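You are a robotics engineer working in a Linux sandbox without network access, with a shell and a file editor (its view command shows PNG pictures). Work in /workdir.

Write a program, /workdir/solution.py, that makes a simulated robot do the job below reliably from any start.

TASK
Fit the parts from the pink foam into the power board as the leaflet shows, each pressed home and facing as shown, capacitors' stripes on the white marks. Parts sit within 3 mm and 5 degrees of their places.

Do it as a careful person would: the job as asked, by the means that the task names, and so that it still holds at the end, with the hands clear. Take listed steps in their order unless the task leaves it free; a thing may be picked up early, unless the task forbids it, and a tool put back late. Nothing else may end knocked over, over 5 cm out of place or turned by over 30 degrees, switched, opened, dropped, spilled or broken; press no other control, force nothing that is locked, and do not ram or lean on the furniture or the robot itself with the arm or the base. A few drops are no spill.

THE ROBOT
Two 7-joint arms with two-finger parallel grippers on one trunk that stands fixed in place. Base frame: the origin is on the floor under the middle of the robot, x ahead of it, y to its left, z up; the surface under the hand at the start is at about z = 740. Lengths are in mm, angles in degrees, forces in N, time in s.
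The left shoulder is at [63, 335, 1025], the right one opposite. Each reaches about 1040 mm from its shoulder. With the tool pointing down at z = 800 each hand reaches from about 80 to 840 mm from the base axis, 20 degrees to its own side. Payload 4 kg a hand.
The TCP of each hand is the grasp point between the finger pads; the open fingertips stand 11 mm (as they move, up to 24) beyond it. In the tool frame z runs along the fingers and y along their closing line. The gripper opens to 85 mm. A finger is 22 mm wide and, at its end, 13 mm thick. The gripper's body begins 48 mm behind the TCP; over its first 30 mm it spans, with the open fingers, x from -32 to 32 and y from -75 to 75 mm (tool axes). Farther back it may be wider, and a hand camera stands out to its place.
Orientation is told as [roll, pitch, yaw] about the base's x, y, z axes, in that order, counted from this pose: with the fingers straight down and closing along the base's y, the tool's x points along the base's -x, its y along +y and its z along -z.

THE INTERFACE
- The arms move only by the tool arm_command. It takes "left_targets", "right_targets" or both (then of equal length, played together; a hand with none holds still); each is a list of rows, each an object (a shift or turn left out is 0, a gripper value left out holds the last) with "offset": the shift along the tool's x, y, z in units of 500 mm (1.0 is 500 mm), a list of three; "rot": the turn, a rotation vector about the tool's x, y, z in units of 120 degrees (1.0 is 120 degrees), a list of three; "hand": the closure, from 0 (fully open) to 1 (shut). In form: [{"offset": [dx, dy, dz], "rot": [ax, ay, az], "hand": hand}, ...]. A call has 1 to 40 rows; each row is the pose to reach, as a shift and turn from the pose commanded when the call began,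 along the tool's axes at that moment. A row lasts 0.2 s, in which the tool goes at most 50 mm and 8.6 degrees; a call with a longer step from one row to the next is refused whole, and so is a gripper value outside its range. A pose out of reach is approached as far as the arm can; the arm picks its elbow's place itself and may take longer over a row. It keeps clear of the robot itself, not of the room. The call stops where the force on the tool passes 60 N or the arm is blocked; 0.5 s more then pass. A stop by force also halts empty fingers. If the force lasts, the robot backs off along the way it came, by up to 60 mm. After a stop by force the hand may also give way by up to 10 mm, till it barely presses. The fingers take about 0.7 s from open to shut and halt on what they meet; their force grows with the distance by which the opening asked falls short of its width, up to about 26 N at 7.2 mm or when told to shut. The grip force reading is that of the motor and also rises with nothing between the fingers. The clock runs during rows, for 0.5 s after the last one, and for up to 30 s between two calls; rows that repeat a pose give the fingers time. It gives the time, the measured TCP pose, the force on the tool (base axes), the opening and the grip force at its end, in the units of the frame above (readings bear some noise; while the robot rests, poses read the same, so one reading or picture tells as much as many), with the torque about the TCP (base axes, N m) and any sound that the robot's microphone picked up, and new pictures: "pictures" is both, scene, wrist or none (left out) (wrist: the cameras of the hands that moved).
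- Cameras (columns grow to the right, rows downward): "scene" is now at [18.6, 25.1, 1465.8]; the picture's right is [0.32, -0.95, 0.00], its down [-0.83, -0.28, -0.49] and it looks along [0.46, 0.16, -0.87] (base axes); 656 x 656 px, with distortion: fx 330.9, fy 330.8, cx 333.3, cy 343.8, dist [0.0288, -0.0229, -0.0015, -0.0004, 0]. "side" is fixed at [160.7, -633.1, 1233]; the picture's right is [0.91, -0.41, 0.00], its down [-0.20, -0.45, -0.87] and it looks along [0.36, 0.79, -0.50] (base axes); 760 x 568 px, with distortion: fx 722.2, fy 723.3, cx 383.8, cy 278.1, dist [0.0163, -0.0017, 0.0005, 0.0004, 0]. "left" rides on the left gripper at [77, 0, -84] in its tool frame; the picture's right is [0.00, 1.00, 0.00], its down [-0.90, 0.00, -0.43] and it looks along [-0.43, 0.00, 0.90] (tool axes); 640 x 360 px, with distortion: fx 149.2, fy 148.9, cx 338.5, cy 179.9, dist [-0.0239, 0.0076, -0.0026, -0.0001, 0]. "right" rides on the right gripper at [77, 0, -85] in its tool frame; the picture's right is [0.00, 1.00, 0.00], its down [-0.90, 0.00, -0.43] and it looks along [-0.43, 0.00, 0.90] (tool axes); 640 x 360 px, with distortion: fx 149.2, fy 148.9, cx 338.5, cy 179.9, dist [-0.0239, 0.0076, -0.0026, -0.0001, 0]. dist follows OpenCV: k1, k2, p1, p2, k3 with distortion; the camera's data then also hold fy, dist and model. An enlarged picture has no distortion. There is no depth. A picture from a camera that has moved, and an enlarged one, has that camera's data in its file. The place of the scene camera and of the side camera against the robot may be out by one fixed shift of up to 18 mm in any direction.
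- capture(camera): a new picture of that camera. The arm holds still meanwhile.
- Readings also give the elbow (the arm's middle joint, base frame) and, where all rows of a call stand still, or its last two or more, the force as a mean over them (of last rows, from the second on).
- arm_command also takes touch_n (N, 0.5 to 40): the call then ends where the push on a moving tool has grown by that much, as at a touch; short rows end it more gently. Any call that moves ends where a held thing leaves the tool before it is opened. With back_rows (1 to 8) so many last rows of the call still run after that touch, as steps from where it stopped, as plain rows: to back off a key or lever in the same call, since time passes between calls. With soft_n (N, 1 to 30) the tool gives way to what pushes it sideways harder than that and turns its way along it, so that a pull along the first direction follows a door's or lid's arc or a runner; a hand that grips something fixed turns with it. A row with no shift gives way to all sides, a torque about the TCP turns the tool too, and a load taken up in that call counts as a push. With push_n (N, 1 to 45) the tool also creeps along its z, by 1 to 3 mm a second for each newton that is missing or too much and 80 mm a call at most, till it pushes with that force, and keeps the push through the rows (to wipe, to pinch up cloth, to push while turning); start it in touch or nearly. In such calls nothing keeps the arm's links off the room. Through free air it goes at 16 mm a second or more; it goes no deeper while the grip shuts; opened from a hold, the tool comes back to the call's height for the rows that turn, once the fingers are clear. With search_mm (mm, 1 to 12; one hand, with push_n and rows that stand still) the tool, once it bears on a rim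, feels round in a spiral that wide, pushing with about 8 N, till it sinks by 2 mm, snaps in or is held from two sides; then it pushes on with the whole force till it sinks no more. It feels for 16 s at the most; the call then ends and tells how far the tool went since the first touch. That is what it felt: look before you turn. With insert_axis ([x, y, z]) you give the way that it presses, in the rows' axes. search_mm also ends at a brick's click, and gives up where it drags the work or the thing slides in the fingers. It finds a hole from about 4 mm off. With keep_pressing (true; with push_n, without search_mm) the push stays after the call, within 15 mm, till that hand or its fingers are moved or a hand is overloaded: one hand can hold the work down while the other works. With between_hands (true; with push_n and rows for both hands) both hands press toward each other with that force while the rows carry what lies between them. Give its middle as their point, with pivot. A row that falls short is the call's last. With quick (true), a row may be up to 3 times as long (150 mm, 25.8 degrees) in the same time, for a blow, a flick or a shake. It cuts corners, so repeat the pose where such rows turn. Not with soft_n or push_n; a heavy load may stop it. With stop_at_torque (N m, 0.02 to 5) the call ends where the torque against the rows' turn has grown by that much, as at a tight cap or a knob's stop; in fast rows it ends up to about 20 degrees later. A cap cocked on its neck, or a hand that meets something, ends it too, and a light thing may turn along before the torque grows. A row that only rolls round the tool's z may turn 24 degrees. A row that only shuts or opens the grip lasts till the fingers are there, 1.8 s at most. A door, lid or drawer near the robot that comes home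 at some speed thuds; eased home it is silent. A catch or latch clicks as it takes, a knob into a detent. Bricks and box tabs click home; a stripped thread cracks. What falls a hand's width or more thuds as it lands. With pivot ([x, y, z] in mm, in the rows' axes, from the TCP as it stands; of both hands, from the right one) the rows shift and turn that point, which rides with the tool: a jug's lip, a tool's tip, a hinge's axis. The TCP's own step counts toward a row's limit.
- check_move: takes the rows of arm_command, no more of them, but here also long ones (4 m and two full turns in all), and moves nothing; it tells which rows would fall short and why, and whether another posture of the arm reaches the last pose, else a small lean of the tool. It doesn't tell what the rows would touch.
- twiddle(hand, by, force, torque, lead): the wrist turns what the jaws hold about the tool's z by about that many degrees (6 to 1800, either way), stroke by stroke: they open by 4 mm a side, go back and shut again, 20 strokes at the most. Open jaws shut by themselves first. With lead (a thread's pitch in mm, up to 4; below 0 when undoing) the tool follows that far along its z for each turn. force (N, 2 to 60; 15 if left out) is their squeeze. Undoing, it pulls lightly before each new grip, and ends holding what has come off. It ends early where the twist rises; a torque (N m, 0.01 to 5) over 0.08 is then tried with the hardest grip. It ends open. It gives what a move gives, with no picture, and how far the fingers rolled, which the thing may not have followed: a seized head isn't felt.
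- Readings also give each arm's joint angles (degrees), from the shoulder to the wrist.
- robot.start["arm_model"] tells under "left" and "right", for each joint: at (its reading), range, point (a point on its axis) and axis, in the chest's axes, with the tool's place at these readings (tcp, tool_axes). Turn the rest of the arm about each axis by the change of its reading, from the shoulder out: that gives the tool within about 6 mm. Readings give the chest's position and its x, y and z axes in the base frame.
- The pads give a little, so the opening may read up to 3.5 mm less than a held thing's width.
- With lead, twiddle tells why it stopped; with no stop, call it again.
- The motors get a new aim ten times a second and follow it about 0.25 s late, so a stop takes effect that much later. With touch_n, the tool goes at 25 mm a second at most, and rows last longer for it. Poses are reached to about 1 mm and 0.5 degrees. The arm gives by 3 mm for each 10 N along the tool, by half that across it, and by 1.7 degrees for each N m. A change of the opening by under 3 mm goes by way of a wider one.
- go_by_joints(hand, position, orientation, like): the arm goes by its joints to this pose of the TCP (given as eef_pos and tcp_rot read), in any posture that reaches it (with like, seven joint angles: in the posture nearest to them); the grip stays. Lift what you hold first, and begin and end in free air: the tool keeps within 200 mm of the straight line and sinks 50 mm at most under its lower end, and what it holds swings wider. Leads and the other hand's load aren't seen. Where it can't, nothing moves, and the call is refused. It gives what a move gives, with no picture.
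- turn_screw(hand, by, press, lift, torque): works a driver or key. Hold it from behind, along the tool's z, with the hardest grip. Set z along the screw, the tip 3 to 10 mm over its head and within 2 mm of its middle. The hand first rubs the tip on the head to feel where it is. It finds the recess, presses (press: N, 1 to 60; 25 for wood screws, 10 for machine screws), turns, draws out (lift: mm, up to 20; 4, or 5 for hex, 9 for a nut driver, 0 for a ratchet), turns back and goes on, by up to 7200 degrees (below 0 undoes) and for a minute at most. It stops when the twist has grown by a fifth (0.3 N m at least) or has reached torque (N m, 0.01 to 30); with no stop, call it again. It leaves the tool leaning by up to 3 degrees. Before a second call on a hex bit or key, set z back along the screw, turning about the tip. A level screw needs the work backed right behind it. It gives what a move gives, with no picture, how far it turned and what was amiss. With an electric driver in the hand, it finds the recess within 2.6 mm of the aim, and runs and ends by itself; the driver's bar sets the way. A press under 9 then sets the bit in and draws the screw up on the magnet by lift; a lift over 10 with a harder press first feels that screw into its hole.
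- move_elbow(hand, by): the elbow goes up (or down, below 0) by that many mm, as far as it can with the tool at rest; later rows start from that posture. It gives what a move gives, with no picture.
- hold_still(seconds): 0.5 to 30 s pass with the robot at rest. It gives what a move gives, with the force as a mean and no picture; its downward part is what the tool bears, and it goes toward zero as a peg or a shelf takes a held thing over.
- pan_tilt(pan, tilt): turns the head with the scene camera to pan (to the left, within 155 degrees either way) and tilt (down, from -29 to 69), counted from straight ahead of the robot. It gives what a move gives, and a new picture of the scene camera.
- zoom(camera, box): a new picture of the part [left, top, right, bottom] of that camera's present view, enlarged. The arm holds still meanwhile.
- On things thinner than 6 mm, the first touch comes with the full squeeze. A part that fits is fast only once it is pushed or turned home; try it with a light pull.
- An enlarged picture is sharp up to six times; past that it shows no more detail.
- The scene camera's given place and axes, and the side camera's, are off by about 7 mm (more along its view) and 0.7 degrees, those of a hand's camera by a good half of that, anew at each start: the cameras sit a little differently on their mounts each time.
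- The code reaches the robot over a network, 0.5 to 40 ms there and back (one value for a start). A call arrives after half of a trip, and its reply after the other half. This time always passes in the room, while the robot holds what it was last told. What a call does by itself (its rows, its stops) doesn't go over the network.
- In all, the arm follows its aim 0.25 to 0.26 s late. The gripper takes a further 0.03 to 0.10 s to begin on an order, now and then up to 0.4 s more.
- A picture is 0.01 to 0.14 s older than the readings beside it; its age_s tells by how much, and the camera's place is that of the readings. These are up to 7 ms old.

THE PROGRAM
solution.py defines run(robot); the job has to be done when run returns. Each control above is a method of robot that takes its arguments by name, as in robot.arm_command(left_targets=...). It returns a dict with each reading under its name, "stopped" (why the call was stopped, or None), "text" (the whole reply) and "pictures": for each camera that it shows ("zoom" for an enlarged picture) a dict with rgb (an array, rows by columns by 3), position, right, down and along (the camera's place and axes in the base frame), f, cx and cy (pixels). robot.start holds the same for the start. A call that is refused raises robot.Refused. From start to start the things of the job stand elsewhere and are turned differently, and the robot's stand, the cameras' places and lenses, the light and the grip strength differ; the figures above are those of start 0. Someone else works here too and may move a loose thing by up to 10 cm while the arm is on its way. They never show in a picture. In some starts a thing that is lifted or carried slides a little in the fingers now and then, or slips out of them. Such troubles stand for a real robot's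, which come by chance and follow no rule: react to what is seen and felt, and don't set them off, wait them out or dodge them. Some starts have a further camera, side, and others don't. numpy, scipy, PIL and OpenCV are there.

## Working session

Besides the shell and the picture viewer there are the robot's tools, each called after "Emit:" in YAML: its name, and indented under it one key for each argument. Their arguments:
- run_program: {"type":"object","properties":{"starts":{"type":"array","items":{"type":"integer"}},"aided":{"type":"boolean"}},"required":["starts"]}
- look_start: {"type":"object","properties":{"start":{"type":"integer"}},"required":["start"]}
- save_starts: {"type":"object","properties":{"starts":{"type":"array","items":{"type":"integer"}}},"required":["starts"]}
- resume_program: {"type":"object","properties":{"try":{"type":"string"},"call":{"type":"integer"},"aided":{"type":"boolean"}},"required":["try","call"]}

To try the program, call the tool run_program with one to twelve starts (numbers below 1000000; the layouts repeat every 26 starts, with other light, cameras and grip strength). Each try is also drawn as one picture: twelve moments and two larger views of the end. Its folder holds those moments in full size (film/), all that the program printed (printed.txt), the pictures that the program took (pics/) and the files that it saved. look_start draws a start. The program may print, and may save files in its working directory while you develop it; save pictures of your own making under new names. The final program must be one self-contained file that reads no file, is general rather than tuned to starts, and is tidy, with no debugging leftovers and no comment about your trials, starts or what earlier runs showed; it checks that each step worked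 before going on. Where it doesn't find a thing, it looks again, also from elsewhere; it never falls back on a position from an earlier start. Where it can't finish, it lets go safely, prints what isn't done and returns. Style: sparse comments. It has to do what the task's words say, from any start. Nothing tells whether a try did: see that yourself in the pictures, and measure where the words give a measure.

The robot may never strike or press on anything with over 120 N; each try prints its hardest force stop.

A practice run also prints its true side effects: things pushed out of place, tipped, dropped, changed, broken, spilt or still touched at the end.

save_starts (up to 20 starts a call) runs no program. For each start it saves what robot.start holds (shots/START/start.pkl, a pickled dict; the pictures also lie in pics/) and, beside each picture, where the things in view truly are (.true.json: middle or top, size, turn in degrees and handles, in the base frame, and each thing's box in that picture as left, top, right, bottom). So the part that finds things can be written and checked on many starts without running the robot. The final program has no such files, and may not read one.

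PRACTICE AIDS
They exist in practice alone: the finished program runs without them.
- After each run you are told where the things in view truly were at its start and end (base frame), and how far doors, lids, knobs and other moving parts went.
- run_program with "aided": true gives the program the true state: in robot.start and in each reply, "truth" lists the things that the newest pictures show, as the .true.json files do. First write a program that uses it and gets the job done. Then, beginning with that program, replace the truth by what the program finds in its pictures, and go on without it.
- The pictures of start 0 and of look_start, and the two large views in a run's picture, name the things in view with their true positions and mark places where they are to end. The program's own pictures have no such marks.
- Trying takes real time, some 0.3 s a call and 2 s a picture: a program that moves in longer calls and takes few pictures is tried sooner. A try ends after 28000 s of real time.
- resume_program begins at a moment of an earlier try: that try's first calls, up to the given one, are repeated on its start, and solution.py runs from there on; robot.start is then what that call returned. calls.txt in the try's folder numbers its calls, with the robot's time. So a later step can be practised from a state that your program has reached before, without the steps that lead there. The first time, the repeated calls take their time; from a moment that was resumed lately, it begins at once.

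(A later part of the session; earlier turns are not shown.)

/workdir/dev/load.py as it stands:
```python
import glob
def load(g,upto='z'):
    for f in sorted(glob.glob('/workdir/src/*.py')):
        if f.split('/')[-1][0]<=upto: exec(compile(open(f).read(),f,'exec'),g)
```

```bash
cd /workdir; cat src/c_fit.py
```

```text
# ---------------------------------------------------------------- fitting models to pictures

RANDOM = np.random.default_rng(0)
SLANTS, CHANCE = 8, 0.12
import os
EDGE=float(os.environ.get('EDGE',1.5))
BOUNCES = np.log([(1, 1, 1), (1, 1, 1), (0.88, 1.02, 1.1), (1.28, 0.86, 0.87), (1.2, 1.0, 0.7)])


def colour_bins(rgb):
    coarse = (np.sqrt(np.clip(rgb, 0, 255) + 20.0) * 2.9 - 12.9).astype(np.int32)
    return (coarse[..., 0] * 36 + coarse[..., 1]) * 36 + coarse[..., 2]


def density(rgb):
    counts = np.bincount(colour_bins(rgb).ravel(), minlength=36 ** 3).astype(np.float32)
    return ndimage.gaussian_filter(counts.reshape(36, 36, 36), 0.55, truncate=2).ravel() / max(counts.sum(), 1)


def paint_density(colour, darkest, gloss, n=80000):
    shade = 1.25 * darkest ** RANDOM.random((n, 1))
    shade[::6] = 1.25 * darkest * RANDOM.uniform(0.45, 1, shade[::6].shape)
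    tint = RANDOM.normal(0, 0.025, (n, 3)) + BOUNCES[RANDOM.integers(0, len(BOUNCES), n)] * RANDOM.random((n, 1)) ** 2
    matt = shade * colour * np.exp(tint * np.clip(1.6 - shade, 0.5, 1.2))
    sheen = gloss * shade ** 0.4 * np.exp(tint + RANDOM.normal(0, 0.85, (n, 1)))
    return density((matt ** 2.2 + sheen ** 2.2) ** (1 / 2.2) + RANDOM.normal(0, 2.5, (n, 3)))


DENSITY = {name: paint_density(*paint) for name, paint in PAINTS.items()}


def surroundings(pixels):
    """The density of colours that are no part: those given, also in shadow, and a little of any."""
    pixels = pixels[::max(len(pixels) // 4000, 1)]
    return density(np.vstack([pixels, pixels, pixels * 0.8, pixels * 0.6])) + 3e-5


def likeness(bins, paints, background, rivals=()):
    """From -1 to 1: how much more the pixels look like one of the paints than like the background or a rival."""
    own = np.max([DENSITY[paint][bins] for paint in paints], 0)
    other = np.max([background[bins]] + [DENSITY[paint][bins] for paint in rivals], 0)
    return (own - other) / (own + other)


def blur(image, pixels):
    return cv2.GaussianBlur(image, (0, 0), max(pixels, 0.3))


class Window:
    """A small square picture from the eye, centred on a target, with step mm to a pixel there."""

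    def __init__(self, eye, target, reach, step, right=None):
        along = unit(target - eye)
        right = np.cross(along, Z if abs(along[2]) < 0.8 else X) if right is None else right
        self.right = right = unit(right - along * (along @ right))
        self.eye, self.step, self.half = eye, step, int(reach / step)
        self.size, self.range = 2 * self.half + 1, np.linalg.norm(target - eye)
        f = self.range / step
        K = np.array([[f, 0, self.half], [0, f, self.half], [0, 0, 1]]) @ [right, np.cross(along, right), along]
        self.matrix, self.to_ray = np.c_[K, -K @ eye], np.linalg.inv(K)

    def draw(self, solids):
        """For each pixel the inverse depth, the index of the solid in front (else -1) and its normal."""
        n = self.size
        near, owner, normal = np.zeros((n, n), np.float32), np.full((n, n), -1), np.zeros((n, n, 3), np.float32)
        for index, solid in enumerate(solids):
            q = solid.corners @ self.matrix[:, :3].T + self.matrix[:, 3]
            low, high = np.zeros(2, int), np.full(2, n)
            if q[:, 2].min() > 1:
                uv = q[:, :2] / q[:, 2:]
                low, high = np.clip(uv.min(0), 0, n).astype(int), np.clip(uv.max(0) + 1, 0, n).astype(int)
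            above = solid.planes[:, :3] @ self.eye + solid.planes[:, 3] + 1e-7
            front = above > 0
            if (low >= high).any() or not front.any():
                continue
            a, b, c = (-(solid.planes[:, :3] @ self.to_ray).T / above).astype(np.float32)[..., None, None]
            u, v = (np.arange(low[k], high[k], dtype=np.float32) for k in (0, 1))
            s = a * u + (b * v[:, None] + c)
            enter, cut = s[front], np.s_[low[1]:high[1], low[0]:high[0]]
            first = enter.min(0)
            hit = (first > s[~front].max(0)) & (first > near[cut])
            near[cut][hit], owner[cut][hit] = first[hit], index
            normal[cut][hit] = solid.planes[front, :3][enter[:, hit].argmin(0)]
        return near, owner, normal


def slopes(image):
    return cv2.Sobel(image, -1, 1, 0), cv2.Sobel(image, -1, 0, 1)


def stencil(kind, eye, band, count, step, covers=(), right=None):
    """Probes of a part seen from the eye (in its frame): place, channel and signed weight. Also how rich the view is.

    Channel 0 tells edges, 1 any paint of the part, and the next ones one paint each. The last ones
    tell edges by their slant, and are used if the picture's right is given.
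    """
    window = Window(eye, kind.middle, 1.08 * kind.radius + 2.5 * band, step, right)
    near, owner, normal = window.draw(kind.solids)
    paint = np.array([kind.paints.index(solid.paint) for solid in kind.solids] + [-1])[owner]
    patch = 2 * paint + np.array([solid in kind.marks for solid in kind.solids] + [False])[owner]
    edges = np.zeros(near.shape, np.float32)
    for a, b in ((np.s_[1:], np.s_[:-1]), (np.s_[:, 1:], np.s_[:, :-1])):
        jump = np.abs(near[a] - near[b]) * window.range ** 2 > 1.5 + 3 * step
        edge = (patch[a] != patch[b]) | jump | (paint[a] >= 0) & ((normal[a] * normal[b]).sum(-1) < 0.8)
        edges[a] = np.maximum(edges[a], edge)
        edges[b] = np.maximum(edges[b], edge)
    wide = band / step
    inside = (owner >= 0).astype(np.float32)
    layers = [blur(edges, 0.4 * wide), inside] + [(paint == k).astype(np.float32) for k in range(len(kind.paints))]
    weights = np.array([layer - share * blur(layer, wide) for layer, share in zip(layers, [1] + [0.9] * 9)])
    weights[0] *= 0.5 * np.abs(weights[1:]).sum() / np.abs(weights[0]).sum() if right is None else EDGE * wide
    spread = (blur(near, wide) + 1e-9 / window.range) / (blur(inside, wide) + 1e-9)
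    near = np.where(owner >= 0, near, spread)
    total = np.abs(weights).sum()
    if covers:
        front, cover, _ = window.draw(covers)
        clutter = np.array([solid.paint != 'ground' for solid in covers] + [False])[cover]
        hidden = ((front > near) | clutter & (owner < 0)).astype(np.uint8)
        weights *= cv2.dilate(hidden, np.ones((2 * int(wide / 2) + 3,) * 2)) == 0
    sums = np.cumsum(np.abs(weights), dtype=float)
    picks = np.searchsorted(sums, (np.arange(count) + RANDOM.random(count)) * sums[-1] / count)
    channel, v, u = np.unravel_index(np.minimum(picks, len(sums) - 1), weights.shape)
    points = eye + np.c_[u, v, np.ones(count)] @ window.to_ray.T / near[v, u, None]
    weight = np.sign(weights[channel, v, u]) * sums[-1] / total / count
    if right is not None:
        du, dv = slopes(blur(edges, 1))
        slant = np.arctan2(blur(2 * du * dv, 0.7 * wide), blur(du * du - dv * dv, 0.7 * wide))[v, u] / (2 * np.pi)
        channel = np.where(channel, channel, len(layers) + np.rint(slant * SLANTS) % SLANTS)
    probes = [part.astype(np.float32) for part in (np.c_[points, np.ones(count)].T, channel, weight)]
    return probes, total * step ** 2 / (30 * band * kind.radius)


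class Sight:
    """What one view shows around a point, in the channels of a kind's stencils."""

    def __init__(self, view, kind, centre, slack=6, others=()):
        self.view, self.kind = view, kind
        scale = view.scale(centre)
        reach = 1.25 * kind.radius + slack + 6
        self.window = window = Window(view.pose.p, centre, reach, max(0.9 / scale, reach / 85))
        H, size = view.matrix[:, :3] @ window.to_ray, (window.size,) * 2
        warp = lambda image, **border: cv2.warpPerspective(
            image, H, size, flags=cv2.INTER_LINEAR | cv2.WARP_INVERSE_MAP, **border)
        self.rgb = warp(blur(view.rgb, 0.4 * window.step * scale), borderMode=cv2.BORDER_REPLICATE)
        seen = warp(np.ones(view.rgb.shape[:2], np.float32)) > 0.99
        self.covers = view.covers + list(others)
        far = np.hypot(*(np.indices(size) - window.half)) * window.step > kind.radius + slack / 2
        bins, around = colour_bins(self.rgb), far & seen
        for paint in kind.paints:
            alike = around & (DENSITY[paint][bins] > 2e-4)
            if alike.sum() < 0.25 * around.sum():
                around &= ~alike
        background = surroundings(self.rgb[around])
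        du, dv = slopes(blur(np.log(self.rgb + np.float32(25)), 0.7))
        across = np.array([np.sqrt(((du * np.cos(a) + dv * np.sin(a)) ** 2).mean(-1))
                           for a in np.arange(SLANTS) * np.pi / SLANTS])
        edges = np.vstack([across.max(0)[None], (across - np.roll(across, SLANTS // 2, 0)).clip(0)])
        edges = 2 * edges / (edges + 0.25) - 1
        maps = [edges[0], likeness(bins, kind.paints, background)]
        maps += [likeness(bins, [paint], background, [p for p in kind.paints if p != paint and {p, paint} != {'white', 'metal'}])
                 for paint in kind.paints] + list(edges[1:])
        seen[[0, -1]] = seen[:, [0, -1]] = False
        self.maps, self.seen = np.array(maps, np.float32), seen

    def soften(self, mm):
        self.stack = np.vstack([blur(layer, mm / self.window.step) * self.seen for layer in self.maps])

    def probes(self, pose, band, count):
        """The stencil of the part at a pose. Readies the picture for it."""
        back, band = pose.inv(), max(band, 1.6 * self.window.step)
        self.soften(0.3 * band)
        return stencil(self.kind, back(self.window.eye), band, count, max(band / 2.5, self.kind.radius / 45),
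                       [solid.placed(back) for solid in self.covers], back.R @ self.window.right)

    def score(self, frames, points, channel, weight):
        """How well the probes agree with the picture, for each of the 4 x 4 frames."""
        q = (self.window.matrix @ frames).astype(np.float32) @ points
        v = np.clip(q[:, 1] / q[:, 2], 0, self.window.size - 1) + channel * self.window.size
        return (cv2.remap(self.stack, q[:, 0] / q[:, 2], v, cv2.INTER_LINEAR) * weight).sum(-1)


def frames_of(kind, turns, middles):
    frames = np.tile(np.eye(4), (len(middles), 1, 1))
    frames[:, :3, :3], frames[:, :3, 3] = turns, middles - turns @ kind.middle
    return frames


def sphere(n):
    z, a = 1 - (2 * np.arange(n) + 1) / n, np.arange(n) * np.pi * (3 - 5 ** 0.5)
    return np.c_[np.sqrt(1 - z * z) * np.cos(a), np.sqrt(1 - z * z) * np.sin(a), z]


DIRECTIONS = sphere(200)


def rough_score(kind, sights, turns, middles):
    band = 1 + kind.radius / 16
    if kind.stencils is None:
        made = [stencil(kind, kind.middle + 280 * d, band, 160, kind.radius / 26)[0] for d in DIRECTIONS]
        kind.stencils = [np.array(part) for part in zip(*made)]
    frames, total = frames_of(kind, turns, middles), 0
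    for sight in sights:
        pick = (((sight.window.eye - middles)[:, None] @ turns)[:, 0] @ DIRECTIONS.T).argmax(1)
        total += sight.score(frames, *(part[pick] for part in kind.stencils))
    return total / len(sights)


def search(kind, sights, spot, floor, n=2400):
    """The best pose of a part near a spot, with no other guess. floor gives the height that bears it."""
    for sight in sights:
        sight.soften(0.6 + kind.radius / 50)
    rests = Rotation.from_rotvec([[0, 0, 0], [180, 0, 0], [0, 90, 0], [0, -90, 0]] + 2 * [[90, 0, 0], [-90, 0, 0]],
                                 degrees=True)[RANDOM.integers(0, 8, n)]
    spin = lambda: Rotation.from_rotvec(RANDOM.uniform(0, 2 * np.pi, (n, 1)) * Z)
    turns = (spin() * (rests * spin() if kind.rolls else rests)).as_matrix()
    odd = np.arange(n) % 3 == 0
    turns[odd] = Rotation.from_quat(RANDOM.normal(size=(odd.sum(), 4))).as_matrix()
    middles = spot + RANDOM.normal(0, 1 + kind.radius / 6, (n, 3))
    drop = -(turns[:, 2] @ (kind.hull.corners - kind.middle).T).min(1)
    levels = floor(middles + RANDOM.normal(0, 8, (n, 3)))
    sunk = (turns[:, 2, 2] > 0.9) * RANDOM.choice([0, PIN], n)
    middles[:, 2] = levels + drop - sunk + odd * RANDOM.uniform(0, 4, n)
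    scores = rough_score(kind, sights, turns, middles)
    for keep, brood, size in ((90, 10, 1.0), (50, 14, 0.75), (24, 22, 0.55), (12, 30, 0.4), (5, 50, 0.25)):
        order, kept = np.argsort(-scores)[:600], []
        while len(order) and len(kept) < keep:
            kept.append(order[0])
            alike = np.einsum('nij,ij->n', turns[order], turns[order[0]]) > 1 + 2 * np.cos(np.radians(18))
            order = order[~alike | (np.linalg.norm(middles[order] - middles[order[0]], axis=1) > 4)]
        parents = np.repeat(kept, brood)
        twist = Rotation.from_rotvec(RANDOM.normal(0, size, (len(parents), 3)) * [7, 7, 10], degrees=True)
        new = twist.as_matrix() @ turns[parents], middles[parents] + RANDOM.normal(0, size * (1 + kind.radius / 20), (len(parents), 3))
        scores = np.r_[scores[kept], rough_score(kind, sights, *new)]
        turns, middles = np.vstack([turns[kept], new[0]]), np.vstack([middles[kept], new[1]])
    frame = frames_of(kind, turns, middles)[scores.argmax()]
    return Pose(frame[:3, 3], frame[:3, :3]), scores.max()


SPREAD, FINE = (2, 2, 2, 6, 6, 8), (0.4, 0.4, 0.4, 1, 1, 1)


def refine(kind, sights, pose, spread=SPREAD, axes=np.eye(3), bands=(2.0, 1.2, 0.8), pull=0.002, least_shown=0.75):
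    """Improves a pose by the cross-entropy method. spread is its doubt along and about the axes."""
    spread, start = np.array(spread, float), pose(kind.middle)
    mean, cover = np.zeros(6), np.eye(6)

    def frames(x):
        twist = Rotation.from_rotvec((x[:, 3:] * spread[3:]) @ axes.T, degrees=True).as_matrix()
        return frames_of(kind, twist @ pose.R, start + (x[:, :3] * spread[:3]) @ axes.T)

    def pose_at(x):
        frame = frames(x[None])[0]
        return Pose(frame[:3, 3], frame[:3, :3])

    for band in bands:
        probes = [sight.probes(pose_at(mean), band, 1800 // (len(sights) + 1) + 200)[0] for sight in sights]
        shown = max(sum(np.abs(weight).sum() for _, _, weight in probes), least_shown * len(sights))
        agree = lambda f: sum(sight.score(f, *probe) for sight, probe in zip(sights, probes)) / shown
        for _ in range(5):
            x = RANDOM.normal(size=(40, 6)) @ np.linalg.cholesky(cover).T
            x = mean + np.vstack([x, -x])
            best = x[np.argsort(pull * (x ** 2).sum(1) - agree(frames(x)))[:14]]
            cover = 0.45 * cover + 0.55 * (best - mean).T @ (best - mean) / len(best) + 1e-5 * np.eye(6)
            mean = best.mean(0)
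        cover = 1.5 * cover
    return pose_at(mean), float(agree(frames(mean[None]))[0])


def lookalikes(kind, pose, turns_over):
    """Poses in which the part fills nearly the same room."""
    spins = [turn(Z, a) for a in (range(0, 360, 45) if kind.rolls else (0, 180) if kind.faces else (0,))]
    if turns_over:
        size, swaps = kind.high - kind.low, []
        for R in Rotation.create_group('O').as_matrix():
            if np.abs(np.abs(R) @ size - size).max() < 0.25 * size.max() and \
                    not any(np.allclose(R, other @ turn(Z, 180)) or kind.rolls and np.allclose(R @ Z, other @ Z)
                            for other in swaps):
                swaps.append(R)
        spins = [swap @ spin for swap in swaps for spin in spins]
    return [pose @ Pose(kind.middle - R @ kind.middle, R) for R in spins]


def evidence(kind, sights, pose):
    """How much of a part the pictures bear out, beyond chance."""
    frames, total = frames_of(kind, pose.R[None], pose(kind.middle)[None]), 0
    for sight in sights:
        probes, richness = sight.probes(pose, 1.0, 4000)
        total += richness * (sight.score(frames, *probes)[0] - CHANCE * np.abs(probes[2]).sum())
    return total / len(sights)


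def cross_spins(kind, sights, pose):
    """The four spins of a can in which the cross on its top lies as in the pictures, if it is seen."""
    spins, darkness = np.arange(-44, 45, 2), 0
    angles, radii = np.radians(spins[:, None, None] + np.arange(45, 360, 90)[:, None]), np.linspace(0.2, 0.6, 7) * kind.high[1]
    arms = np.stack([radii * np.cos(angles), radii * np.sin(angles), 0 * radii * angles + kind.height], -1)
    shifts = np.array(list(itertools.product(*[np.linspace(-0.75, 0.75, 7)] * 2, [0])))
    for sight in sights:
        if angle(sight.window.eye - pose(kind.height * Z), pose.R[:, 2]) < 68:
            grey, scale = np.log(sight.view.rgb[..., 1] + np.float32(25)), sight.view.scale(pose.p)
            ridges = np.clip(blur(grey, 0.5 * scale) - blur(grey, 0.12 * scale), -0.1, 0.1)
            uv = sight.view.project(pose(arms.reshape(-1, 3) + shifts[:, None])).astype(np.float32)
            found = cv2.remap(ridges, uv, None, cv2.INTER_LINEAR).reshape(len(shifts), len(spins), -1).mean(-1).max(0)
            darkness = darkness + found - np.median(found)
    if np.max(darkness) < 0.025:
        return []
    return [pose @ Pose(R=turn(Z, spins[darkness.argmax()] + a)) for a in (0, 90, 180, 270)]


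def settle(kind, sights, pose, turns_over=True, trust=0.0, spread=SPREAD, axes=np.eye(3), **options):
    """The best fit from a pose and its lookalikes, its score, and by how much it beats those that face otherwise.

    Fits near the pose have a lead of trust.
    """
    def ranked(fits):
        lead = lambda other: trust * (differ(kind, pose, other) < 40) / (1 + (pose.gap(other)[0] / 4) ** 2)
        least = max(score for _, score in fits) - 0.12
        return sorted(((other, evidence(kind, sights, other) + lead(other)) for other, score in fits if score > least),
                      key=lambda fit: -fit[1])

    shakes = RANDOM.normal(size=(3, 6)).clip(-1.5, 1.5) * spread
    starts = lookalikes(kind, pose, turns_over) + [
        pose.turned(from_rotvec(axes @ x[3:]), pose(kind.middle)).moved(axes @ x[:3]) for x in (*shakes, *-shakes)]
    fits, spread = ranked([refine(kind, sights, start, spread, axes, (2.0, 1.2), **options) for start in starts]), 0.4 * np.array(spread)
    best, score = refine(kind, sights, fits[0][0], np.maximum(spread, FINE), axes, (1.1, 0.8), **options)
    spins = cross_spins(kind, sights, best) if kind.rolls else []
    if spins:
        fits = ranked([refine(kind, sights, spin, FINE, axes, (0.9,), **options) for spin in spins])
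        best = fits[0][0]
    return best, score, fits[0][1] - max((merit for other, merit in fits if differ(kind, best, other) > 50), default=0)


def differ(kind, a, b):
    """The angle between two poses of a part, but for a half turn that changes nothing."""
    return min(a.gap(b)[1], 180 if kind.faces else a.gap(b @ Pose(R=turn(Z, 180)))[1])
```

```bash
cd /workdir; cat src/b_z_models.py; cat dev/harness.py
```

```text
# ---------------------------------------------------------------- models

PIN = 6.0

# Each paint: its colour in good light, its darkest shade and its gloss.
PAINTS = {
    'white': ((245, 238, 222), 0.35, 8), 'beige': ((222, 200, 146), 0.33, 12), 'yellow': ((205, 176, 38), 0.55, 26),
    'red': ((175, 51, 42), 0.52, 27), 'cyan': ((45, 141, 169), 0.42, 28), 'blue': ((40, 64, 140), 0.45, 21),
    'green': ((42, 92, 54), 0.42, 15), 'lime': ((58, 156, 80), 0.45, 16), 'black': ((55, 50, 48), 0.28, 12),
    'copper': ((186, 79, 26), 0.18, 5), 'brown': ((66, 42, 35), 0.42, 14), 'metal': ((214, 211, 204), 0.22, 30),
}


class Solid:
    """A convex body of one paint."""

    def __init__(self, corners, paint=None, planes=None):
        self.corners, self.paint = np.asarray(corners, float), paint
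        self.planes = np.unique(ConvexHull(corners).equations.round(5), axis=0) if planes is None else planes

    def placed(self, pose):
        normals = self.planes[:, :3] @ pose.R.T
        return Solid(pose(self.corners), self.paint, np.c_[normals, self.planes[:, 3] - normals @ pose.p])

    def distance(self, points):
        """At most the distance of the points from the body; below 0 inside."""
        return (points @ self.planes[:, :3].T + self.planes[:, 3]).max(-1)


def block(xs, ys, zs, paint=None, bevel=0.0):
    spans = np.array([(-s / 2, s / 2) if np.isscalar(s) else s for s in (xs, ys, zs)], float)
    signs = np.array(list(itertools.product((-1, 1), repeat=3)))
    halves = np.abs(spans[:, 1] - spans[:, 0]) / 2 - bevel * (1 - np.eye(3))
    return Solid(spans.mean(1) + (signs[:, None] * halves).reshape(-1, 3), paint)


def lathe(profile, paint, pose=Pose(), angles=np.arange(0, 360, 15)):
    a = np.radians(angles)
    return Solid(pose(np.vstack([np.c_[r * np.cos(a), r * np.sin(a), 0 * a + z] for r, z in profile])), paint)


def plain_box(width, depth, height, paint, bevel):
    return [block(width, depth, (0, height), paint, bevel)]


def printed_box(width, depth, height, paint, ink):
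    lines = [block(width * share, (y - depth / 20, y + depth / 20), (height - 0.5, height + 0.1), ink)
             for share, y in ((0.7, -0.22 * depth), (0.42, 0), (0.7, 0.22 * depth))]
    return plain_box(width, depth, height, paint, 0.9) + lines


def socket(width, paint):
    walls = [block(width, (s * 4.2, s * 5), (2, 13), paint) for s in (-1, 1)]
    ends = [block((s * (width / 2 - 0.8), s * width / 2), 10, (2, 13), paint) for s in (-1, 1)]
    return [block(width, 10, (0, 2), paint), block(width - 1.6, 8.4, (2, 8), 'black')] + walls + ends


def can(width, height, paint):
    r = width / 2
    stripe = [(r + 0.1, 0.12 * height), (r + 0.1, height - 0.8), (r - 0.7, height + 0.1), (0.78 * r, height + 0.1)]
    return [lathe([(r - 0.6, 0), (r, 0.8), (r, height - 0.9), (r - 0.8, height)], paint),
            lathe([(0.76 * r, height - 1), (0.76 * r, height + 0.15)], 'metal'),
            lathe(stripe, 'white', angles=np.linspace(151, 209, 5))]


def choke():
    coil = lathe([(8.6, -9.5), (8.6, 9.5)], 'copper', Pose((0, 0, 12.6), turn(Y, 90)), np.arange(0, 360, 20))
    ends = [block((s * 9, s * 13), 18, (3, 23.5), 'black') for s in (-1, 1)]
    return ends + [block(26, 18, (0, 4.3), 'black'), block(26, 6.8, (21, 25), 'black'),
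                   block(1.4, 17.8, (3, 21.7), 'black'), coil]


def transformer(width, depth, height, paint):
    return [block(0.645 * width, 0.91 * depth, (2, height), paint, 1.6 + width / 36),
            block(0.74 * width, depth, (0, 3.6 + width / 36), 'black'),
            block(width - 0.4, 0.5 * depth, (0, 0.885 * height), 'black', 0.7),
            block(width, 0.26 * depth, (0.13 * height, 0.885 * height + 0.3), paint),
            block(0.44 * width, (-0.38 * depth, -0.165 * depth), (height - 1, height + 0.15), 'white')]


def heat_sink():
    fins = [block((x - 0.55, x + 0.55), (1, 9.3), (0, 33), 'metal') for x in np.linspace(-19.3, 19.3, 7)]
    screw = lathe([(2.3, 5.5), (2.3, 7.2)], 'metal', Pose((0, 0, 17.6), turn(X, 90)), np.arange(0, 360, 45))
    return [block(39.7, (-1, 1.6), (0, 33), 'metal'), block(15, (-6, -1), (2, 22.5), 'black'), screw] + fins


def skin(solids, step):
    """Points spread over the outside of some solids."""
    points = []
    for solid in solids:
        low, high = solid.corners.min(0), solid.corners.max(0)
        ticks = [np.linspace(a, b, int((b - a) / step) + 2) for a, b in zip(low, high)]
        lattice = np.stack(np.meshgrid(*ticks), -1).reshape(-1, 3)
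        out = lattice @ solid.planes[:, :3].T + solid.planes[:, 3]
        lattice -= out.max(1, keepdims=True) * solid.planes[out.argmax(1), :3]
        points.append(lattice[(np.abs(out.max(1)) < 0.5 * step) & (solid.distance(lattice) < 0.3)])
    points = np.vstack(points)
    return points[np.min([solid.distance(points) for solid in solids], 0) > -0.2]


class Kind:
    """A sort of part. Its frame is that of the board, with the origin under its body when it is home."""

    def __init__(self, name, body, pins, faces=False, rolls=False):
        self.name, self.faces, self.rolls = name, faces, rolls
        self.pins = np.array([(-pins / 2, 0), (pins / 2, 0)] if np.isscalar(pins) else pins, float)
        legs = [lathe([(0.15, -PIN), (0.65, 1.3 - PIN), (0.65, 0.5)], 'metal', Pose((*pin, 0)), np.arange(0, 360, 60))
                for pin in self.pins]
        self.solids, self.marks = body + legs, [solid for solid in body if np.ptp(solid.corners[:, 2]) < 0.7]
        corners = np.vstack([solid.corners for solid in body])
        self.low, self.high = corners.min(0), corners.max(0)
        self.height = round(self.high[2])
        self.hull = Solid(np.vstack([solid.corners for solid in self.solids]))
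        self.middle = (self.low + self.high) / 2
        self.radius = np.linalg.norm(self.hull.corners - self.middle, axis=1).max()
        self.paints = list(dict.fromkeys(solid.paint for solid in self.solids))
        self.skin = skin(self.solids, 1.4)
        self.stencils = None


KINDS = {
    'AC': Kind('mains connector', socket(14, 'white'), 8),
    'DC': Kind('output connector', socket(22, 'beige'), 16),
    'C4': Kind('film capacitor', printed_box(24, 9, 17, 'red', 'white'), 20),
    'CX': Kind('mains capacitor', printed_box(22, 11, 18, 'yellow', 'yellow'), 15),
    'BD': Kind('rectifier', printed_box(26, 6, 20, 'black', 'white'), 18),
    'RY': Kind('relay', printed_box(20, 15, 20, 'cyan', 'white'), 12),
    'C2': Kind('green capacitor', can(16, 25, 'green'), 7.5, faces=True, rolls=True),
    'C3': Kind('blue capacitor', can(13, 21, 'blue'), 5, faces=True, rolls=True),
    'LF': Kind('line choke', choke(), 18),
    'T1': Kind('main transformer', transformer(44, 48, 32, 'yellow'), [(-12, -20), (12, -20), (0, 20)], faces=True),
    'T2': Kind('standby transformer', transformer(23, 22, 20, 'lime'), 13, faces=True),
    'HS': Kind('heat sink', heat_sink(), 30, faces=True),
    'C1': Kind('bulk capacitor', can(29.7, 40, 'brown'), 10, faces=True, rolls=True),
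}

# The places on the board, in the order of the leaflet's steps.
STEPS = [
    [('AC', -103, -62), ('DC', 104, 20)],
    [('C4', -50, -20), ('CX', -64, -62), ('CX', -98, 20)],
    [('BD', -50, 62), ('RY', -18, -62)],
    [('C3', 68, -62), ('C3', 102, -62), ('C2', 66, -20), ('C2', 102, -20), ('C2', 66, 20)],
    [('LF', -98, -20), ('LF', -98, 62)],
    [('T2', 28, -62), ('T1', 12, 0)],
    [('HS', 5, 62), ('HS', 75, 62)],
    [('C1', -48, 20)],
]


def fingertip(opening):
    """How far the fingers reach beyond the TCP."""
    return np.sqrt(57.5 ** 2 - (opening / 2 - 5.5) ** 2) - 33


def hand_boxes(opening, width=None):
    """The spans in x, y and z of the pieces of a hand, while it closes from the opening to the width."""
    width = opening if width is None else width
    inner, outer, tip = width / 2, opening / 2, fingertip(width)
    finger = [(11, inner, outer + 7.5, tip - 38, tip), (8, outer + 7, outer + 13.5, tip - 40, tip - 5),
              (14, inner + 2, outer + 18, tip - 50, tip - 36), (20, 0, outer + 35, -80, tip - 45)]
    boxes = [((-x, x), sorted((s * a, s * b)), (back, front)) for x, a, b, back, front in finger for s in (-1, 1)]
    boxes += [((-38, 38), (-42, 42), (-140, -48)), ((30, 98), (-14, 14), (-130, -72)),
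              ((-58, -30), (-25, 25), (-120, -75)), ((-45, 82), (-48, 48), (-170, -138)),
              ((-50, 50), (-50, 50), (-330, -170))]
    return np.array(boxes, float)


def hand_solids(opening):
    """What a hand hides from a camera."""
    boxes = hand_boxes(opening)[:9]
    boxes[6, 1, 1], boxes[7, 1, 0], boxes[8, 0] = -opening / 2 - 2, opening / 2 + 2, (-32, 32)
    return [block(*box) for box in boxes]


def hand_points(opening, boxes=np.s_[:], step=9):
    points = []
    for box in hand_boxes(opening)[boxes]:
        ticks = [np.linspace(a, b, int((b - a) / (step if box[2, 1] > -100 else 3 * step)) + 2) for a, b in box]
        lattice = np.stack(np.meshgrid(*ticks), -1).reshape(-1, 3)
        points.append(lattice[(lattice[..., None] == box).any((1, 2))])
    return np.vstack(points)
"""Development harness: runs the job with logging and fit overlays."""
import sys, os, time, pickle, traceback; sys.path.insert(0,'/workdir/dev')
import load, spy
load.load(globals())
np.set_printoptions(precision=1,suppress=True,linewidth=200)
KEY={k:n for n,k in KINDS.items()}
_run=run; S=None; COUNT=[0]; CTX=[]; SHOTS=[]
def ev(*a):
    S.log('>>',*a)
    with open('events.txt','a') as f: print('#%d'%S.n,*a,file=f)
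def ov(sight,kind,pose,label,size=200):
    view=sight.view; reach=kind.radius*1.25+4
    w=Window(view.pose.p,pose(kind.middle),reach,reach/(size//2)*0.9999)
    im=cv2.warpPerspective(view.rgb,view.matrix[:,:3]@w.to_ray,(w.size,)*2,flags=cv2.INTER_CUBIC|cv2.WARP_INVERSE_MAP)
    near,owner,normal=w.draw([s.placed(pose) for s in kind.solids])
    e=np.zeros(near.shape,bool)
    for a,b in((np.s_[1:],np.s_[:-1]),(np.s_[:,1:],np.s_[:,:-1])):
        e[a]|=(owner[a]!=owner[b])|((owner[a]>=0)&((normal[a]*normal[b]).sum(-1)<0.8))
    im[e]=(im[e]*0.5+np.array([255,0,255])*0.5).astype(np.uint8)
    cv2.putText(im,label,(2,12),0,0.4,(0,0,0),3); cv2.putText(im,label,(2,12),0,0.4,(255,255,255),1)
    return im[:size,:size]
def dump(name,kind,sights,pose0,pose,kw):
    """What is needed to repeat a fit offline."""
    vs=[dict(file=s.view.file,fix=(s.view.lens.fix.p,s.view.lens.fix.R),gain=s.view.lens.gain,told=(s.view.told.p,s.view.told.R),f=s.view.f,centre=s.view.centre,
             covers=[(c.corners.astype(np.float32),c.paint,c.planes.astype(np.float32)) for c in s.covers]) for s in sights]
    with open('fits.pkl','ab') as f: pickle.dump(dict(name=name,n=S.n,kind=KEY[kind],views=vs,pose0=(pose0.p,pose0.R),pose=(pose.p,pose.R),kw=kw),f)
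_settle=settle
def settle(kind,sights,pose,turns_over=True,**kw):
    t=time.process_time(); r=_settle(kind,sights,pose,turns_over,**kw); name=CTX[-1]
    d=pose.inv()@r[0]
    ev(' fit',name,KEY[kind],'score %.2f margin %.2f'%r[1:],'mid',r[0](kind.middle),'z',(r[0].R[:,2]*10),'d',d(kind.middle)-kind.middle,rotvec(d.R),'cpu %.1f'%(time.process_time()-t))
    os.makedirs('fit',exist_ok=True)
    cv2.imwrite('fit/%04d_%s_%s.jpg'%(S.n,name,KEY[kind]),np.hstack([ov(s,kind,r[0],'%d %s %.2f %.2f'%(S.n,name[:4],*r[1:])) for s in sights])[...,::-1])
    dump(name,kind,sights,pose,r[0],dict(kw,turns_over=turns_over))
    return r
_refine=refine
def refine(kind,sights,pose,*a,**kw):
    r=_refine(kind,sights,pose,*a,**kw)
    if CTX and sys._getframe(1).f_code.co_name in('pick','has_slid'):
        name=sys._getframe(1).f_code.co_name; d=pose.inv()@r[0]
        ev(' fit',name,KEY[kind],'score %.2f'%r[1],'d',d(kind.middle)-kind.middle,rotvec(d.R))
        os.makedirs('fit',exist_ok=True)
        cv2.imwrite('fit/%04d_%s_%s.jpg'%(S.n,name,KEY[kind]),np.hstack([ov(s,kind,r[0],'%d %s %.2f'%(S.n,name[:4],r[1])) for s in sights])[...,::-1])
        dump(name,kind,sights,pose,r[0],kw)
    return r
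_view=View.__init__
def view_init(self,picture,*a,**k): _view(self,picture,*a,**k); self.file=S.zooms if S else 0
View.__init__=view_init
def wrapm(name,after=None):
    fn=getattr(Job,name)
    def w(self,*a,**k):
        if name=='fetch' and (COUNT[0]>TROUBLES or time.time()-S.t0>SECONDS): raise Enough()
        CTX.append(name); S.tag=name
        try: r=fn(self,*a,**k)
        except Trouble as e:
            if not getattr(e,'told',0): ev('TROUBLE in',name,type(e).__name__,e); e.told=1; COUNT[0]+=1
            raise
        finally: CTX.pop()
        if after: after(self,r,*a,**k)
        return r
    setattr(Job,name,w)
def stock(j,r,views):
    pickle.dump({a.side:(a.lens.fix.p,a.lens.fix.R,a.lens.gain) for a in j.arms},open('lens.pkl','wb'))
    b=j.bench; ev('stock',len(b.loose),'foam',b.foam.p,b.foam_size,'board',b.board.p,'%.1f'%heading(b.board.R[:,0]),'table %.1f'%b.table,' '.join('%s%.2f%s'%(KEY[p.kind],p.score,p.middle.round().astype(int)) for p in b.loose),'cpu %.0f'%time.process_time())
    g=Grid(b.foam.p+[0,60,0],(300,480),1.0); acc=np.zeros(g.shape+(3,),np.float32); wt=np.zeros(g.shape,np.float32)
    for v in views:
        f=v.flatten(v.rgb,g,748); m=v.flatten((~v.silhouette(v.covers,5)).astype(np.float32),g,748)>.99
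        ww=(m*np.exp(-(np.linalg.norm(g.points(740)-v.pose.p,axis=-1)-300)/8)).astype(np.float32); acc+=f*ww[...,None]; wt+=ww
    im=(acc/np.maximum(wt,1e-35)[...,None]).astype(np.uint8)
    for p in b.loose: cv2.polylines(im,[cv2.convexHull(((p.hull.corners[:,:2]-g.low)/g.step).astype(np.int32))],True,(255,0,255),1)
    im=np.rot90(im,1)[:,::-1].copy()
    for p in b.loose:
        c=(p.middle[:2]-g.low)/g.step; cv2.putText(im,KEY[p.kind],(int(g.shape[0]-c[1])+12,int(g.shape[1]-c[0])-8),0,.45,(255,255,255),1)
    cv2.imwrite('stock_%04d.jpg'%S.n,im[...,::-1])
    cv2.imwrite('relief_%04d.png'%S.n,np.rot90(np.clip((b.relief()-b.table)*1.5,0,255).astype(np.uint8),1)[:,::-1])
def planned(j,g,part,*a_):
    b=j.bench
    with open('plans.pkl','ab') as f: pickle.dump(dict(n=S.n,foam=(b.foam.p,b.foam.R),size=b.foam_size,board=(b.board.p,b.board.R),table=b.table,tall=cv2.imencode('.png',np.clip(b.tall,0,255).astype(np.uint8))[1],
        parts=[(KEY[p.kind],p.pose.p,p.pose.R) for p in b.loose],which=b.loose.index(part),fitted=list(b.fitted),arms=[(a.q,a.aim.p,a.aim.R) for a in j.arms],a=a_),f)
    ev('plan',KEY[part.kind],'NONE' if g is None else f'{g.role} {g.arm.side} cost {g.cost:.1f} tilt {angle(g.pose.R[:,2],-Z):.0f} w {g.width:.1f}/{g.opening:.0f} at {g.pose.p}')
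class Enough(Exception): pass
def fitted(j,r,index):
    ev('== fit',index,KEY[SLOTS[index][0]],'DONE' if index in j.bench.fitted else 'not yet','clock',S.clock,'cpu %.0f'%time.process_time(),'q3',j.left.q[2],j.right.q[2])
    if len(j.bench.fitted)>=LIMIT: raise Enough()
def held(j,r,*a):
    for arm in j.arms:
        if arm.load: ev(' held',arm.side,'w',arm.width,'at',arm.hold.p,'z',arm.hold.R[:,2]*10)
wrapm('take_stock',stock); wrapm('plan',planned); wrapm('fit',fitted); wrapm('pick',held); wrapm('hand_over',held)
_bs=best_shift
def best_shift(m,f,*a):
    r=_bs(m,f,*a)
    if sys._getframe(1).f_code.co_name=='check_holes': ev(' dots',len(m),len(f),r[1])
    return r
_ch=Job.check_holes
def ch(self,index,view):
    p=self.bench.board.p.copy(); r=_ch(self,index,view); ev(' holes',r,self.bench.board.p-p); return r
Job.check_holes=ch
_creep=Job.creep
def cr(self,arm,goal,*a):
    r=_creep(self,arm,goal,*a); ev(' creep',CTX[-1],'short %.1f'%r,'err',arm.pose.p-goal.p); return r
Job.creep=cr
wrapm('insert',lambda j,r,arm,index: ev(' insert',r,arm.side,'part at',j.bench.slot(index).inv()((arm.pose@arm.hold).p),S.last))
for n in('prepare','inspect','put_down','measure','present','press','let_go','search_again','make_room','fetch','meeting','shove','stand_back'): wrapm(n)
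LIMIT=99; SECONDS=1e9; TROUBLES=99
def print(*a,**k):
    import builtins
    if k or not a[0].startswith('trying'): builtins.print(*a,**k)
    if not k: ev('PRINT',*a)
def run(robot):
    global S
    S=spy.Spy(robot)
    try: _run(S)
    except Enough: pass
    except Exception:
        ev('CRASH',traceback.format_exc()); print('CRASH')
    ev('end clock',S.clock,'real %.0f'%(time.time()-S.t0),'cpu %.0f'%time.process_time())
```

```bash
cd /workdir; cat src/a_geom.py; cat dev/fake.py; ls dev; ls runs | tail -20
```

```text
"""Fits the parts of the power board in the leaflet's order.

Lying parts are picked from above by the right hand and handed to the left one, which takes them by
their top, sets their pins in the holes and presses them home. All poses come from the hand cameras,
by fitting small solid models to the pictures. Lengths are in mm, angles in degrees.
"""
import itertools
from functools import cached_property

import cv2
import numpy as np
from scipy import ndimage
from scipy.optimize import least_squares, linear_sum_assignment
from scipy.spatial import ConvexHull, cKDTree
from scipy.spatial.transform import Rotation

cv2.setNumThreads(1)

X, Y, Z = np.eye(3)
TOOL_DOWN = np.diag([-1.0, 1.0, -1.0])


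class Trouble(Exception):
    """A step did not work."""


class Lost(Trouble):
    """A thing is not where it was thought to be."""


def unit(v):
    v = np.asarray(v, float)
    return v / np.maximum(np.linalg.norm(v, axis=-1, keepdims=True), 1e-9)


def turn(axis, degrees):
    x, y, z = axis
    k = np.array([[0, -z, y], [z, 0, -x], [-y, x, 0]])
    a = np.radians(degrees)
    return np.eye(3) + np.sin(a) * k + (1 - np.cos(a)) * k @ k


def rotvec(R):
    return Rotation.from_matrix(R).as_rotvec(degrees=True)


def from_rotvec(w):
    return Rotation.from_rotvec(w, degrees=True).as_matrix()


def angle(a, b):
    return np.degrees(np.arccos(np.clip(unit(a) @ unit(b), -1, 1)))


def heading(v):
    return np.degrees(np.arctan2(v[1], v[0]))


def wrap(degrees):
    return (degrees + 180) % 360 - 180


def align(a, b):
    """The least rotation that takes direction a to b."""
    axis = np.cross(a, b)
    if np.linalg.norm(axis) < 1e-8:
        axis = np.cross(a, X if abs(unit(a)[0]) < 0.9 else Y)
    return turn(unit(axis), angle(a, b))


class Pose:
    def __init__(self, p=(0, 0, 0), R=np.eye(3)):
        self.p, self.R = np.array(p, float), np.array(R, float)

    def __matmul__(self, other):
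        return Pose(self.p + self.R @ other.p, self.R @ other.R)

    def __call__(self, points):
        return np.asarray(points, float) @ self.R.T + self.p

    def inv(self):
        return Pose(-self.R.T @ self.p, self.R.T)

    def moved(self, d):
        return Pose(self.p + d, self.R)

    def along(self, d):
        return Pose(self.p + self.R @ np.asarray(d, float), self.R)

    def turned(self, R, about):
        return Pose(about + R @ (self.p - about), R @ self.R)

    def gap(self, other):
        return np.linalg.norm(self.p - other.p), np.linalg.norm(rotvec(self.R.T @ other.R))


def upright(p, yaw, pitch=0.0):
    """A tool pose that points down, pitched about its closing line."""
    return Pose(p, turn(Z, yaw) @ turn(Y, pitch) @ TOOL_DOWN)
"""Kinematic stand-in for the robot, to test planning and routing without vision."""
from data2 import *
import json, collections, traceback
class Refused(Exception): pass
class FakeRobot:
    Refused=Refused
    def __init__(s,start):
        s.start=start; s.ch={h:Chain(start,h) for h in('left','right')}; s.q={h:np.array(start[h+'_joint angles']) for h in s.ch}
        s.aim={h:s.ch[h].forward(s.q[h])[0] for h in s.ch}; s.w={h:85. for h in s.ch}; s.t=0; s.job=None; s.jumps=0; s.ext=[]; s.near=1e9
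    def reply(s,text='',stopped=None):
        r={'stopped':stopped,'text':text}
        for h in s.ch:
            p=s.aim[h]; r[h+'_eef_pos']=p.p; r[h+'_tcp_rot']=Rotation.from_matrix(p.R@TOOL_DOWN).as_euler('xyz',degrees=True); r[h+'_joint angles']=s.q[h]; r[h+'_width']=s.w[h]
        return r
    def links(s,h):
        pose,pts,_=s.ch[h].forward(s.q[h]); P=[pts[1],pts[3],pts[5],pose.along(-150*Z).p]
        return np.vstack([np.linspace(a,b,8) for a,b in zip(P,P[1:])])
    def hands(s,h,pose):
        o='left' if h=='right' else 'right'
        if np.linalg.norm(pose.p-s.aim[o].p)>330: return
        P=(s.aim[o].inv()@pose)(hand_points(s.w[h],np.s_[4:])); B=hand_boxes(s.w[o])
        d=np.linalg.norm(np.maximum(np.maximum(B[:,:,0]-P[:,None],P[:,None]-B[:,:,1]),0),axis=-1).min()
        if d<4: print('   FAKE: hands %.0f'%d,h,pose.p,[f.name for f in traceback.extract_stack()[-7:-3]])
    def arm_command(s,**kw):
        h='left' if 'left_targets' in kw else 'right'; rows=kw[h+'_targets']; base=last=s.aim[h]; s.t+=0.5+0.2*len(rows); assert 0<len(rows)<=40
        for row in rows:
            pose=base@Pose(np.array(row['offset'])*500,from_rotvec(np.array(row['rot'])*120)); d,a=pose.gap(last); assert d<=50 and a<=8.6,(d,a)
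            for t in(.5,1):
                mid=Pose(last.p+(pose.p-last.p)*t,from_rotvec(rotvec(pose.R@last.R.T)*t)@last.R); q=s.ch[h].follow(s.q[h],mid)
                if q is None or np.abs(q).max()>175 or q[3]>145 or abs(q[5])>117: print('   FAKE: falls short',h,q,pose.p,[(f.name,f.lineno) for f in traceback.extract_stack()[-6:-2]]); s.aim[h]=last; return s.reply(stopped='short')
                s.q[h]=q
            last=pose; s.ext.append(s.q[h])
            gap=np.linalg.norm(s.links('left')[:,None]-s.links('right'),axis=-1).min(); s.near=min(s.near,gap); s.hands(h,pose)
        s.aim[h]=last
        if 'hand' in rows[-1]:
            s.w[h]=85*(1-rows[-1]['hand']); j=s.job
            if s.w[h]<1:
                for p in j.bench.loose+[a.load for a in j.arms if a.load]:
                    pose=next((s.aim[a.side]@a.hold for a in j.arms if a.load is p),p.pose); pts=(last.inv()@pose)(p.kind.skin)
                    if np.linalg.norm(pts.mean(0)-[0,0,22])<p.kind.radius+12:
                        m,w,_=contact(pts,fingertip(20))
                        if abs(m)<5: s.w[h]=max(s.w[h],w)
        if 'push_n' in kw: s.aim[h]=last.moved(-(PIN+2.5)*Z); s.t+=2; return s.reply('snap','sank')
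        return s.reply()
    def move_elbow(s,hand,by):
        ch,q=s.ch[hand],s.q[hand]; s.t+=2
        for _ in range(60):
            pose,pts,axes=ch.forward(q); J=np.vstack([np.cross(axes,pose.p-pts).T/300,axes.T]); n=np.linalg.svd(J)[2][-1]
            c=[ch.follow(q+k*n,s.aim[hand]) for k in(3,-3)]; c=[x for x in c if x is not None and np.abs(x).max()<175]
            best=max(c+[q],key=lambda x:ch.forward(x)[1][3][2])
            if best is q: break
            q=best
        s.q[hand]=q; return s.reply()
    def go_by_joints(s,hand,position,orientation,like):
        s.jumps+=1; print('   FAKE: jump',hand,s.q[hand],s.aim[hand].p); goal=upright(position,orientation[2]); q=np.array(like,float)
        for _ in range(5): q=s.ch[hand].follow(q,goal) if s.ch[hand].follow(q,goal) is not None else q+[0,0,0,0,0,0,20]
        s.q[hand]=q; s.aim[hand]=goal; return s.reply()
class FakeJob(Job):
    def look(s,*a): s.robot.t+=.1
    def look_wide(s,*a): pass
    def recognise(s,*a): pass
    def measure(s,*a): pass
    def check_holes(s,*a): return True
    def search_again(s): s.overview(np.zeros(3))
    def prepare(s,first):
        n=len(s.overview(np.zeros(3))); a=len(s.circle(s.left,s.bench.board.p,CALIBRATION)); s.park(s.left); b=len(s.circle(s.right,s.bench.foam.p,CALIBRATION))
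        if (n,a,b)!=(6,6,6): print('   views',n,a,b)
    def plan(s,part,index=None):
        g=Job.plan(s,part,index); s.story.append(KEY[part.kind]+':'+('NONE' if g is None else g.role[0]+g.arm.side[0].upper()+'%.0f'%g.cost)); return g
    def shove(s,part): s.story.append('SHOVE'); return Job.shove(s,part)
    def creep(s,arm,goal,touch=5):
        s.line(arm,goal.moved({3:4,12:6,5:0,8:0}[touch]*Z),step=3); return 0
Bench.sights=lambda *a,**k:[1]
def refine(kind,sights,pose,*a,**k): return pose,1
def settle(kind,sights,pose,*a,**k): return pose,1,1
import data; data.refine=refine; data.settle=settle
def layout(s,donor=None):
    B=pickle.load(open(f'/tmp/bench{donor or s}.pkl','rb')); start=pickle.load(open(f'/workdir/shots/{s}/start.pkl','rb'))
    r=FakeRobot(start); job=r.job=FakeJob(r); job.story=[]; foam,board=Pose(*B['foam']),Pose(*B['board']); d=np.zeros(3)
    if donor:
        T=[t for f in glob.glob(f'/workdir/shots/{s}/pics/*.true.json') for j in [json.load(open(f))] for t in (j['things'] if isinstance(j,dict) else j)]
        b=[t for t in T if 'board' in t['name']][0]; board=Pose([*b['centre'][:2],770],turn(Z,b['yaw']))
        d=(np.array([t for t in T if 'rect' in t['name']][0]['centre'])-[20,25,0]-foam.p)*[1,1,0]
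    b=job.bench; b.foam,b.foam_size=foam.moved(d),B['size']; b.set_board(board); sh=np.rint(d[1::-1]/2).astype(int); b.tall=np.roll(B['tall'].astype(np.float32),sh,(0,1)); b.bare=np.roll(B['bare'],sh,(0,1))
    b.loose=[Part(KINDS[k],Pose(p+d,R)) for k,p,R in B['parts']]
    for p in b.loose:
        if not donor and abs(p.pose.R[2,2])<0.15 or donor:
            pts=p.pose(p.kind.skin); p.pose=p.pose.moved(max((b.floor[b.grid.cells(pts)]-pts[:,2])[p.kind.skin[:,2]>0].max(),0)*Z*(abs(p.pose.R[2,2])<0.15)*(np.ptp(b.floor[b.grid.cells(pts)])<1))
    return job
if __name__=='__main__':
    for a in sys.argv[1:]:
        s=int(a); t=time.process_time(); job=layout(s,None if s in S12 else 2); print('==',s,flush=True)
        try: job.work()
        except Trouble as e: print('   stopped',e)
        except Exception: traceback.print_exc()
        E=np.array(job.robot.ext)
        print('  ',len(job.bench.fitted),'t %.0f cpu %.0f'%(job.robot.t,time.process_time()-t),'arms gap %.0f'%job.robot.near,'j3 %.0f..%.0f j5 %.0f..%.0f'%(E[:,2].min(),E[:,2].max(),E[:,4].min(),E[:,4].max()),' '.join(job.story),flush=True)
__pycache__
ba.py
base.py
data.py
data2.py
exp_survey.py
fake.py
fits.py
harness.py
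kin0.py
lg
load.py
off.py
old_d_arm.py
r42
sheet.py
spy.py
story.py
t1.py
t10.py
t11.py
t12.py
t2.py
t20.py
t21.py
t22.py
t23.py
t24.py
t3.py
t30.py
t31.py
t32.py
t33.py
t34.py
t35.py
t36.py
t37.py
t38.py
t39.py
t4.py
t40.py
t41.py
t42.py
t43.py
t44.py
t45.py
t46.py
t5.py
t6.py
t7.py
t8.py
t9.py
t_cal.py
012_start24
012_start9
013_start1
013_start10
013_start20
014_start10
014_start2
015_start9
016_start1
016_start10
016_start13
016_start15
016_start16
016_start19
016_start2
016_start20
016_start21
016_start22
016_start24
016_start9
```

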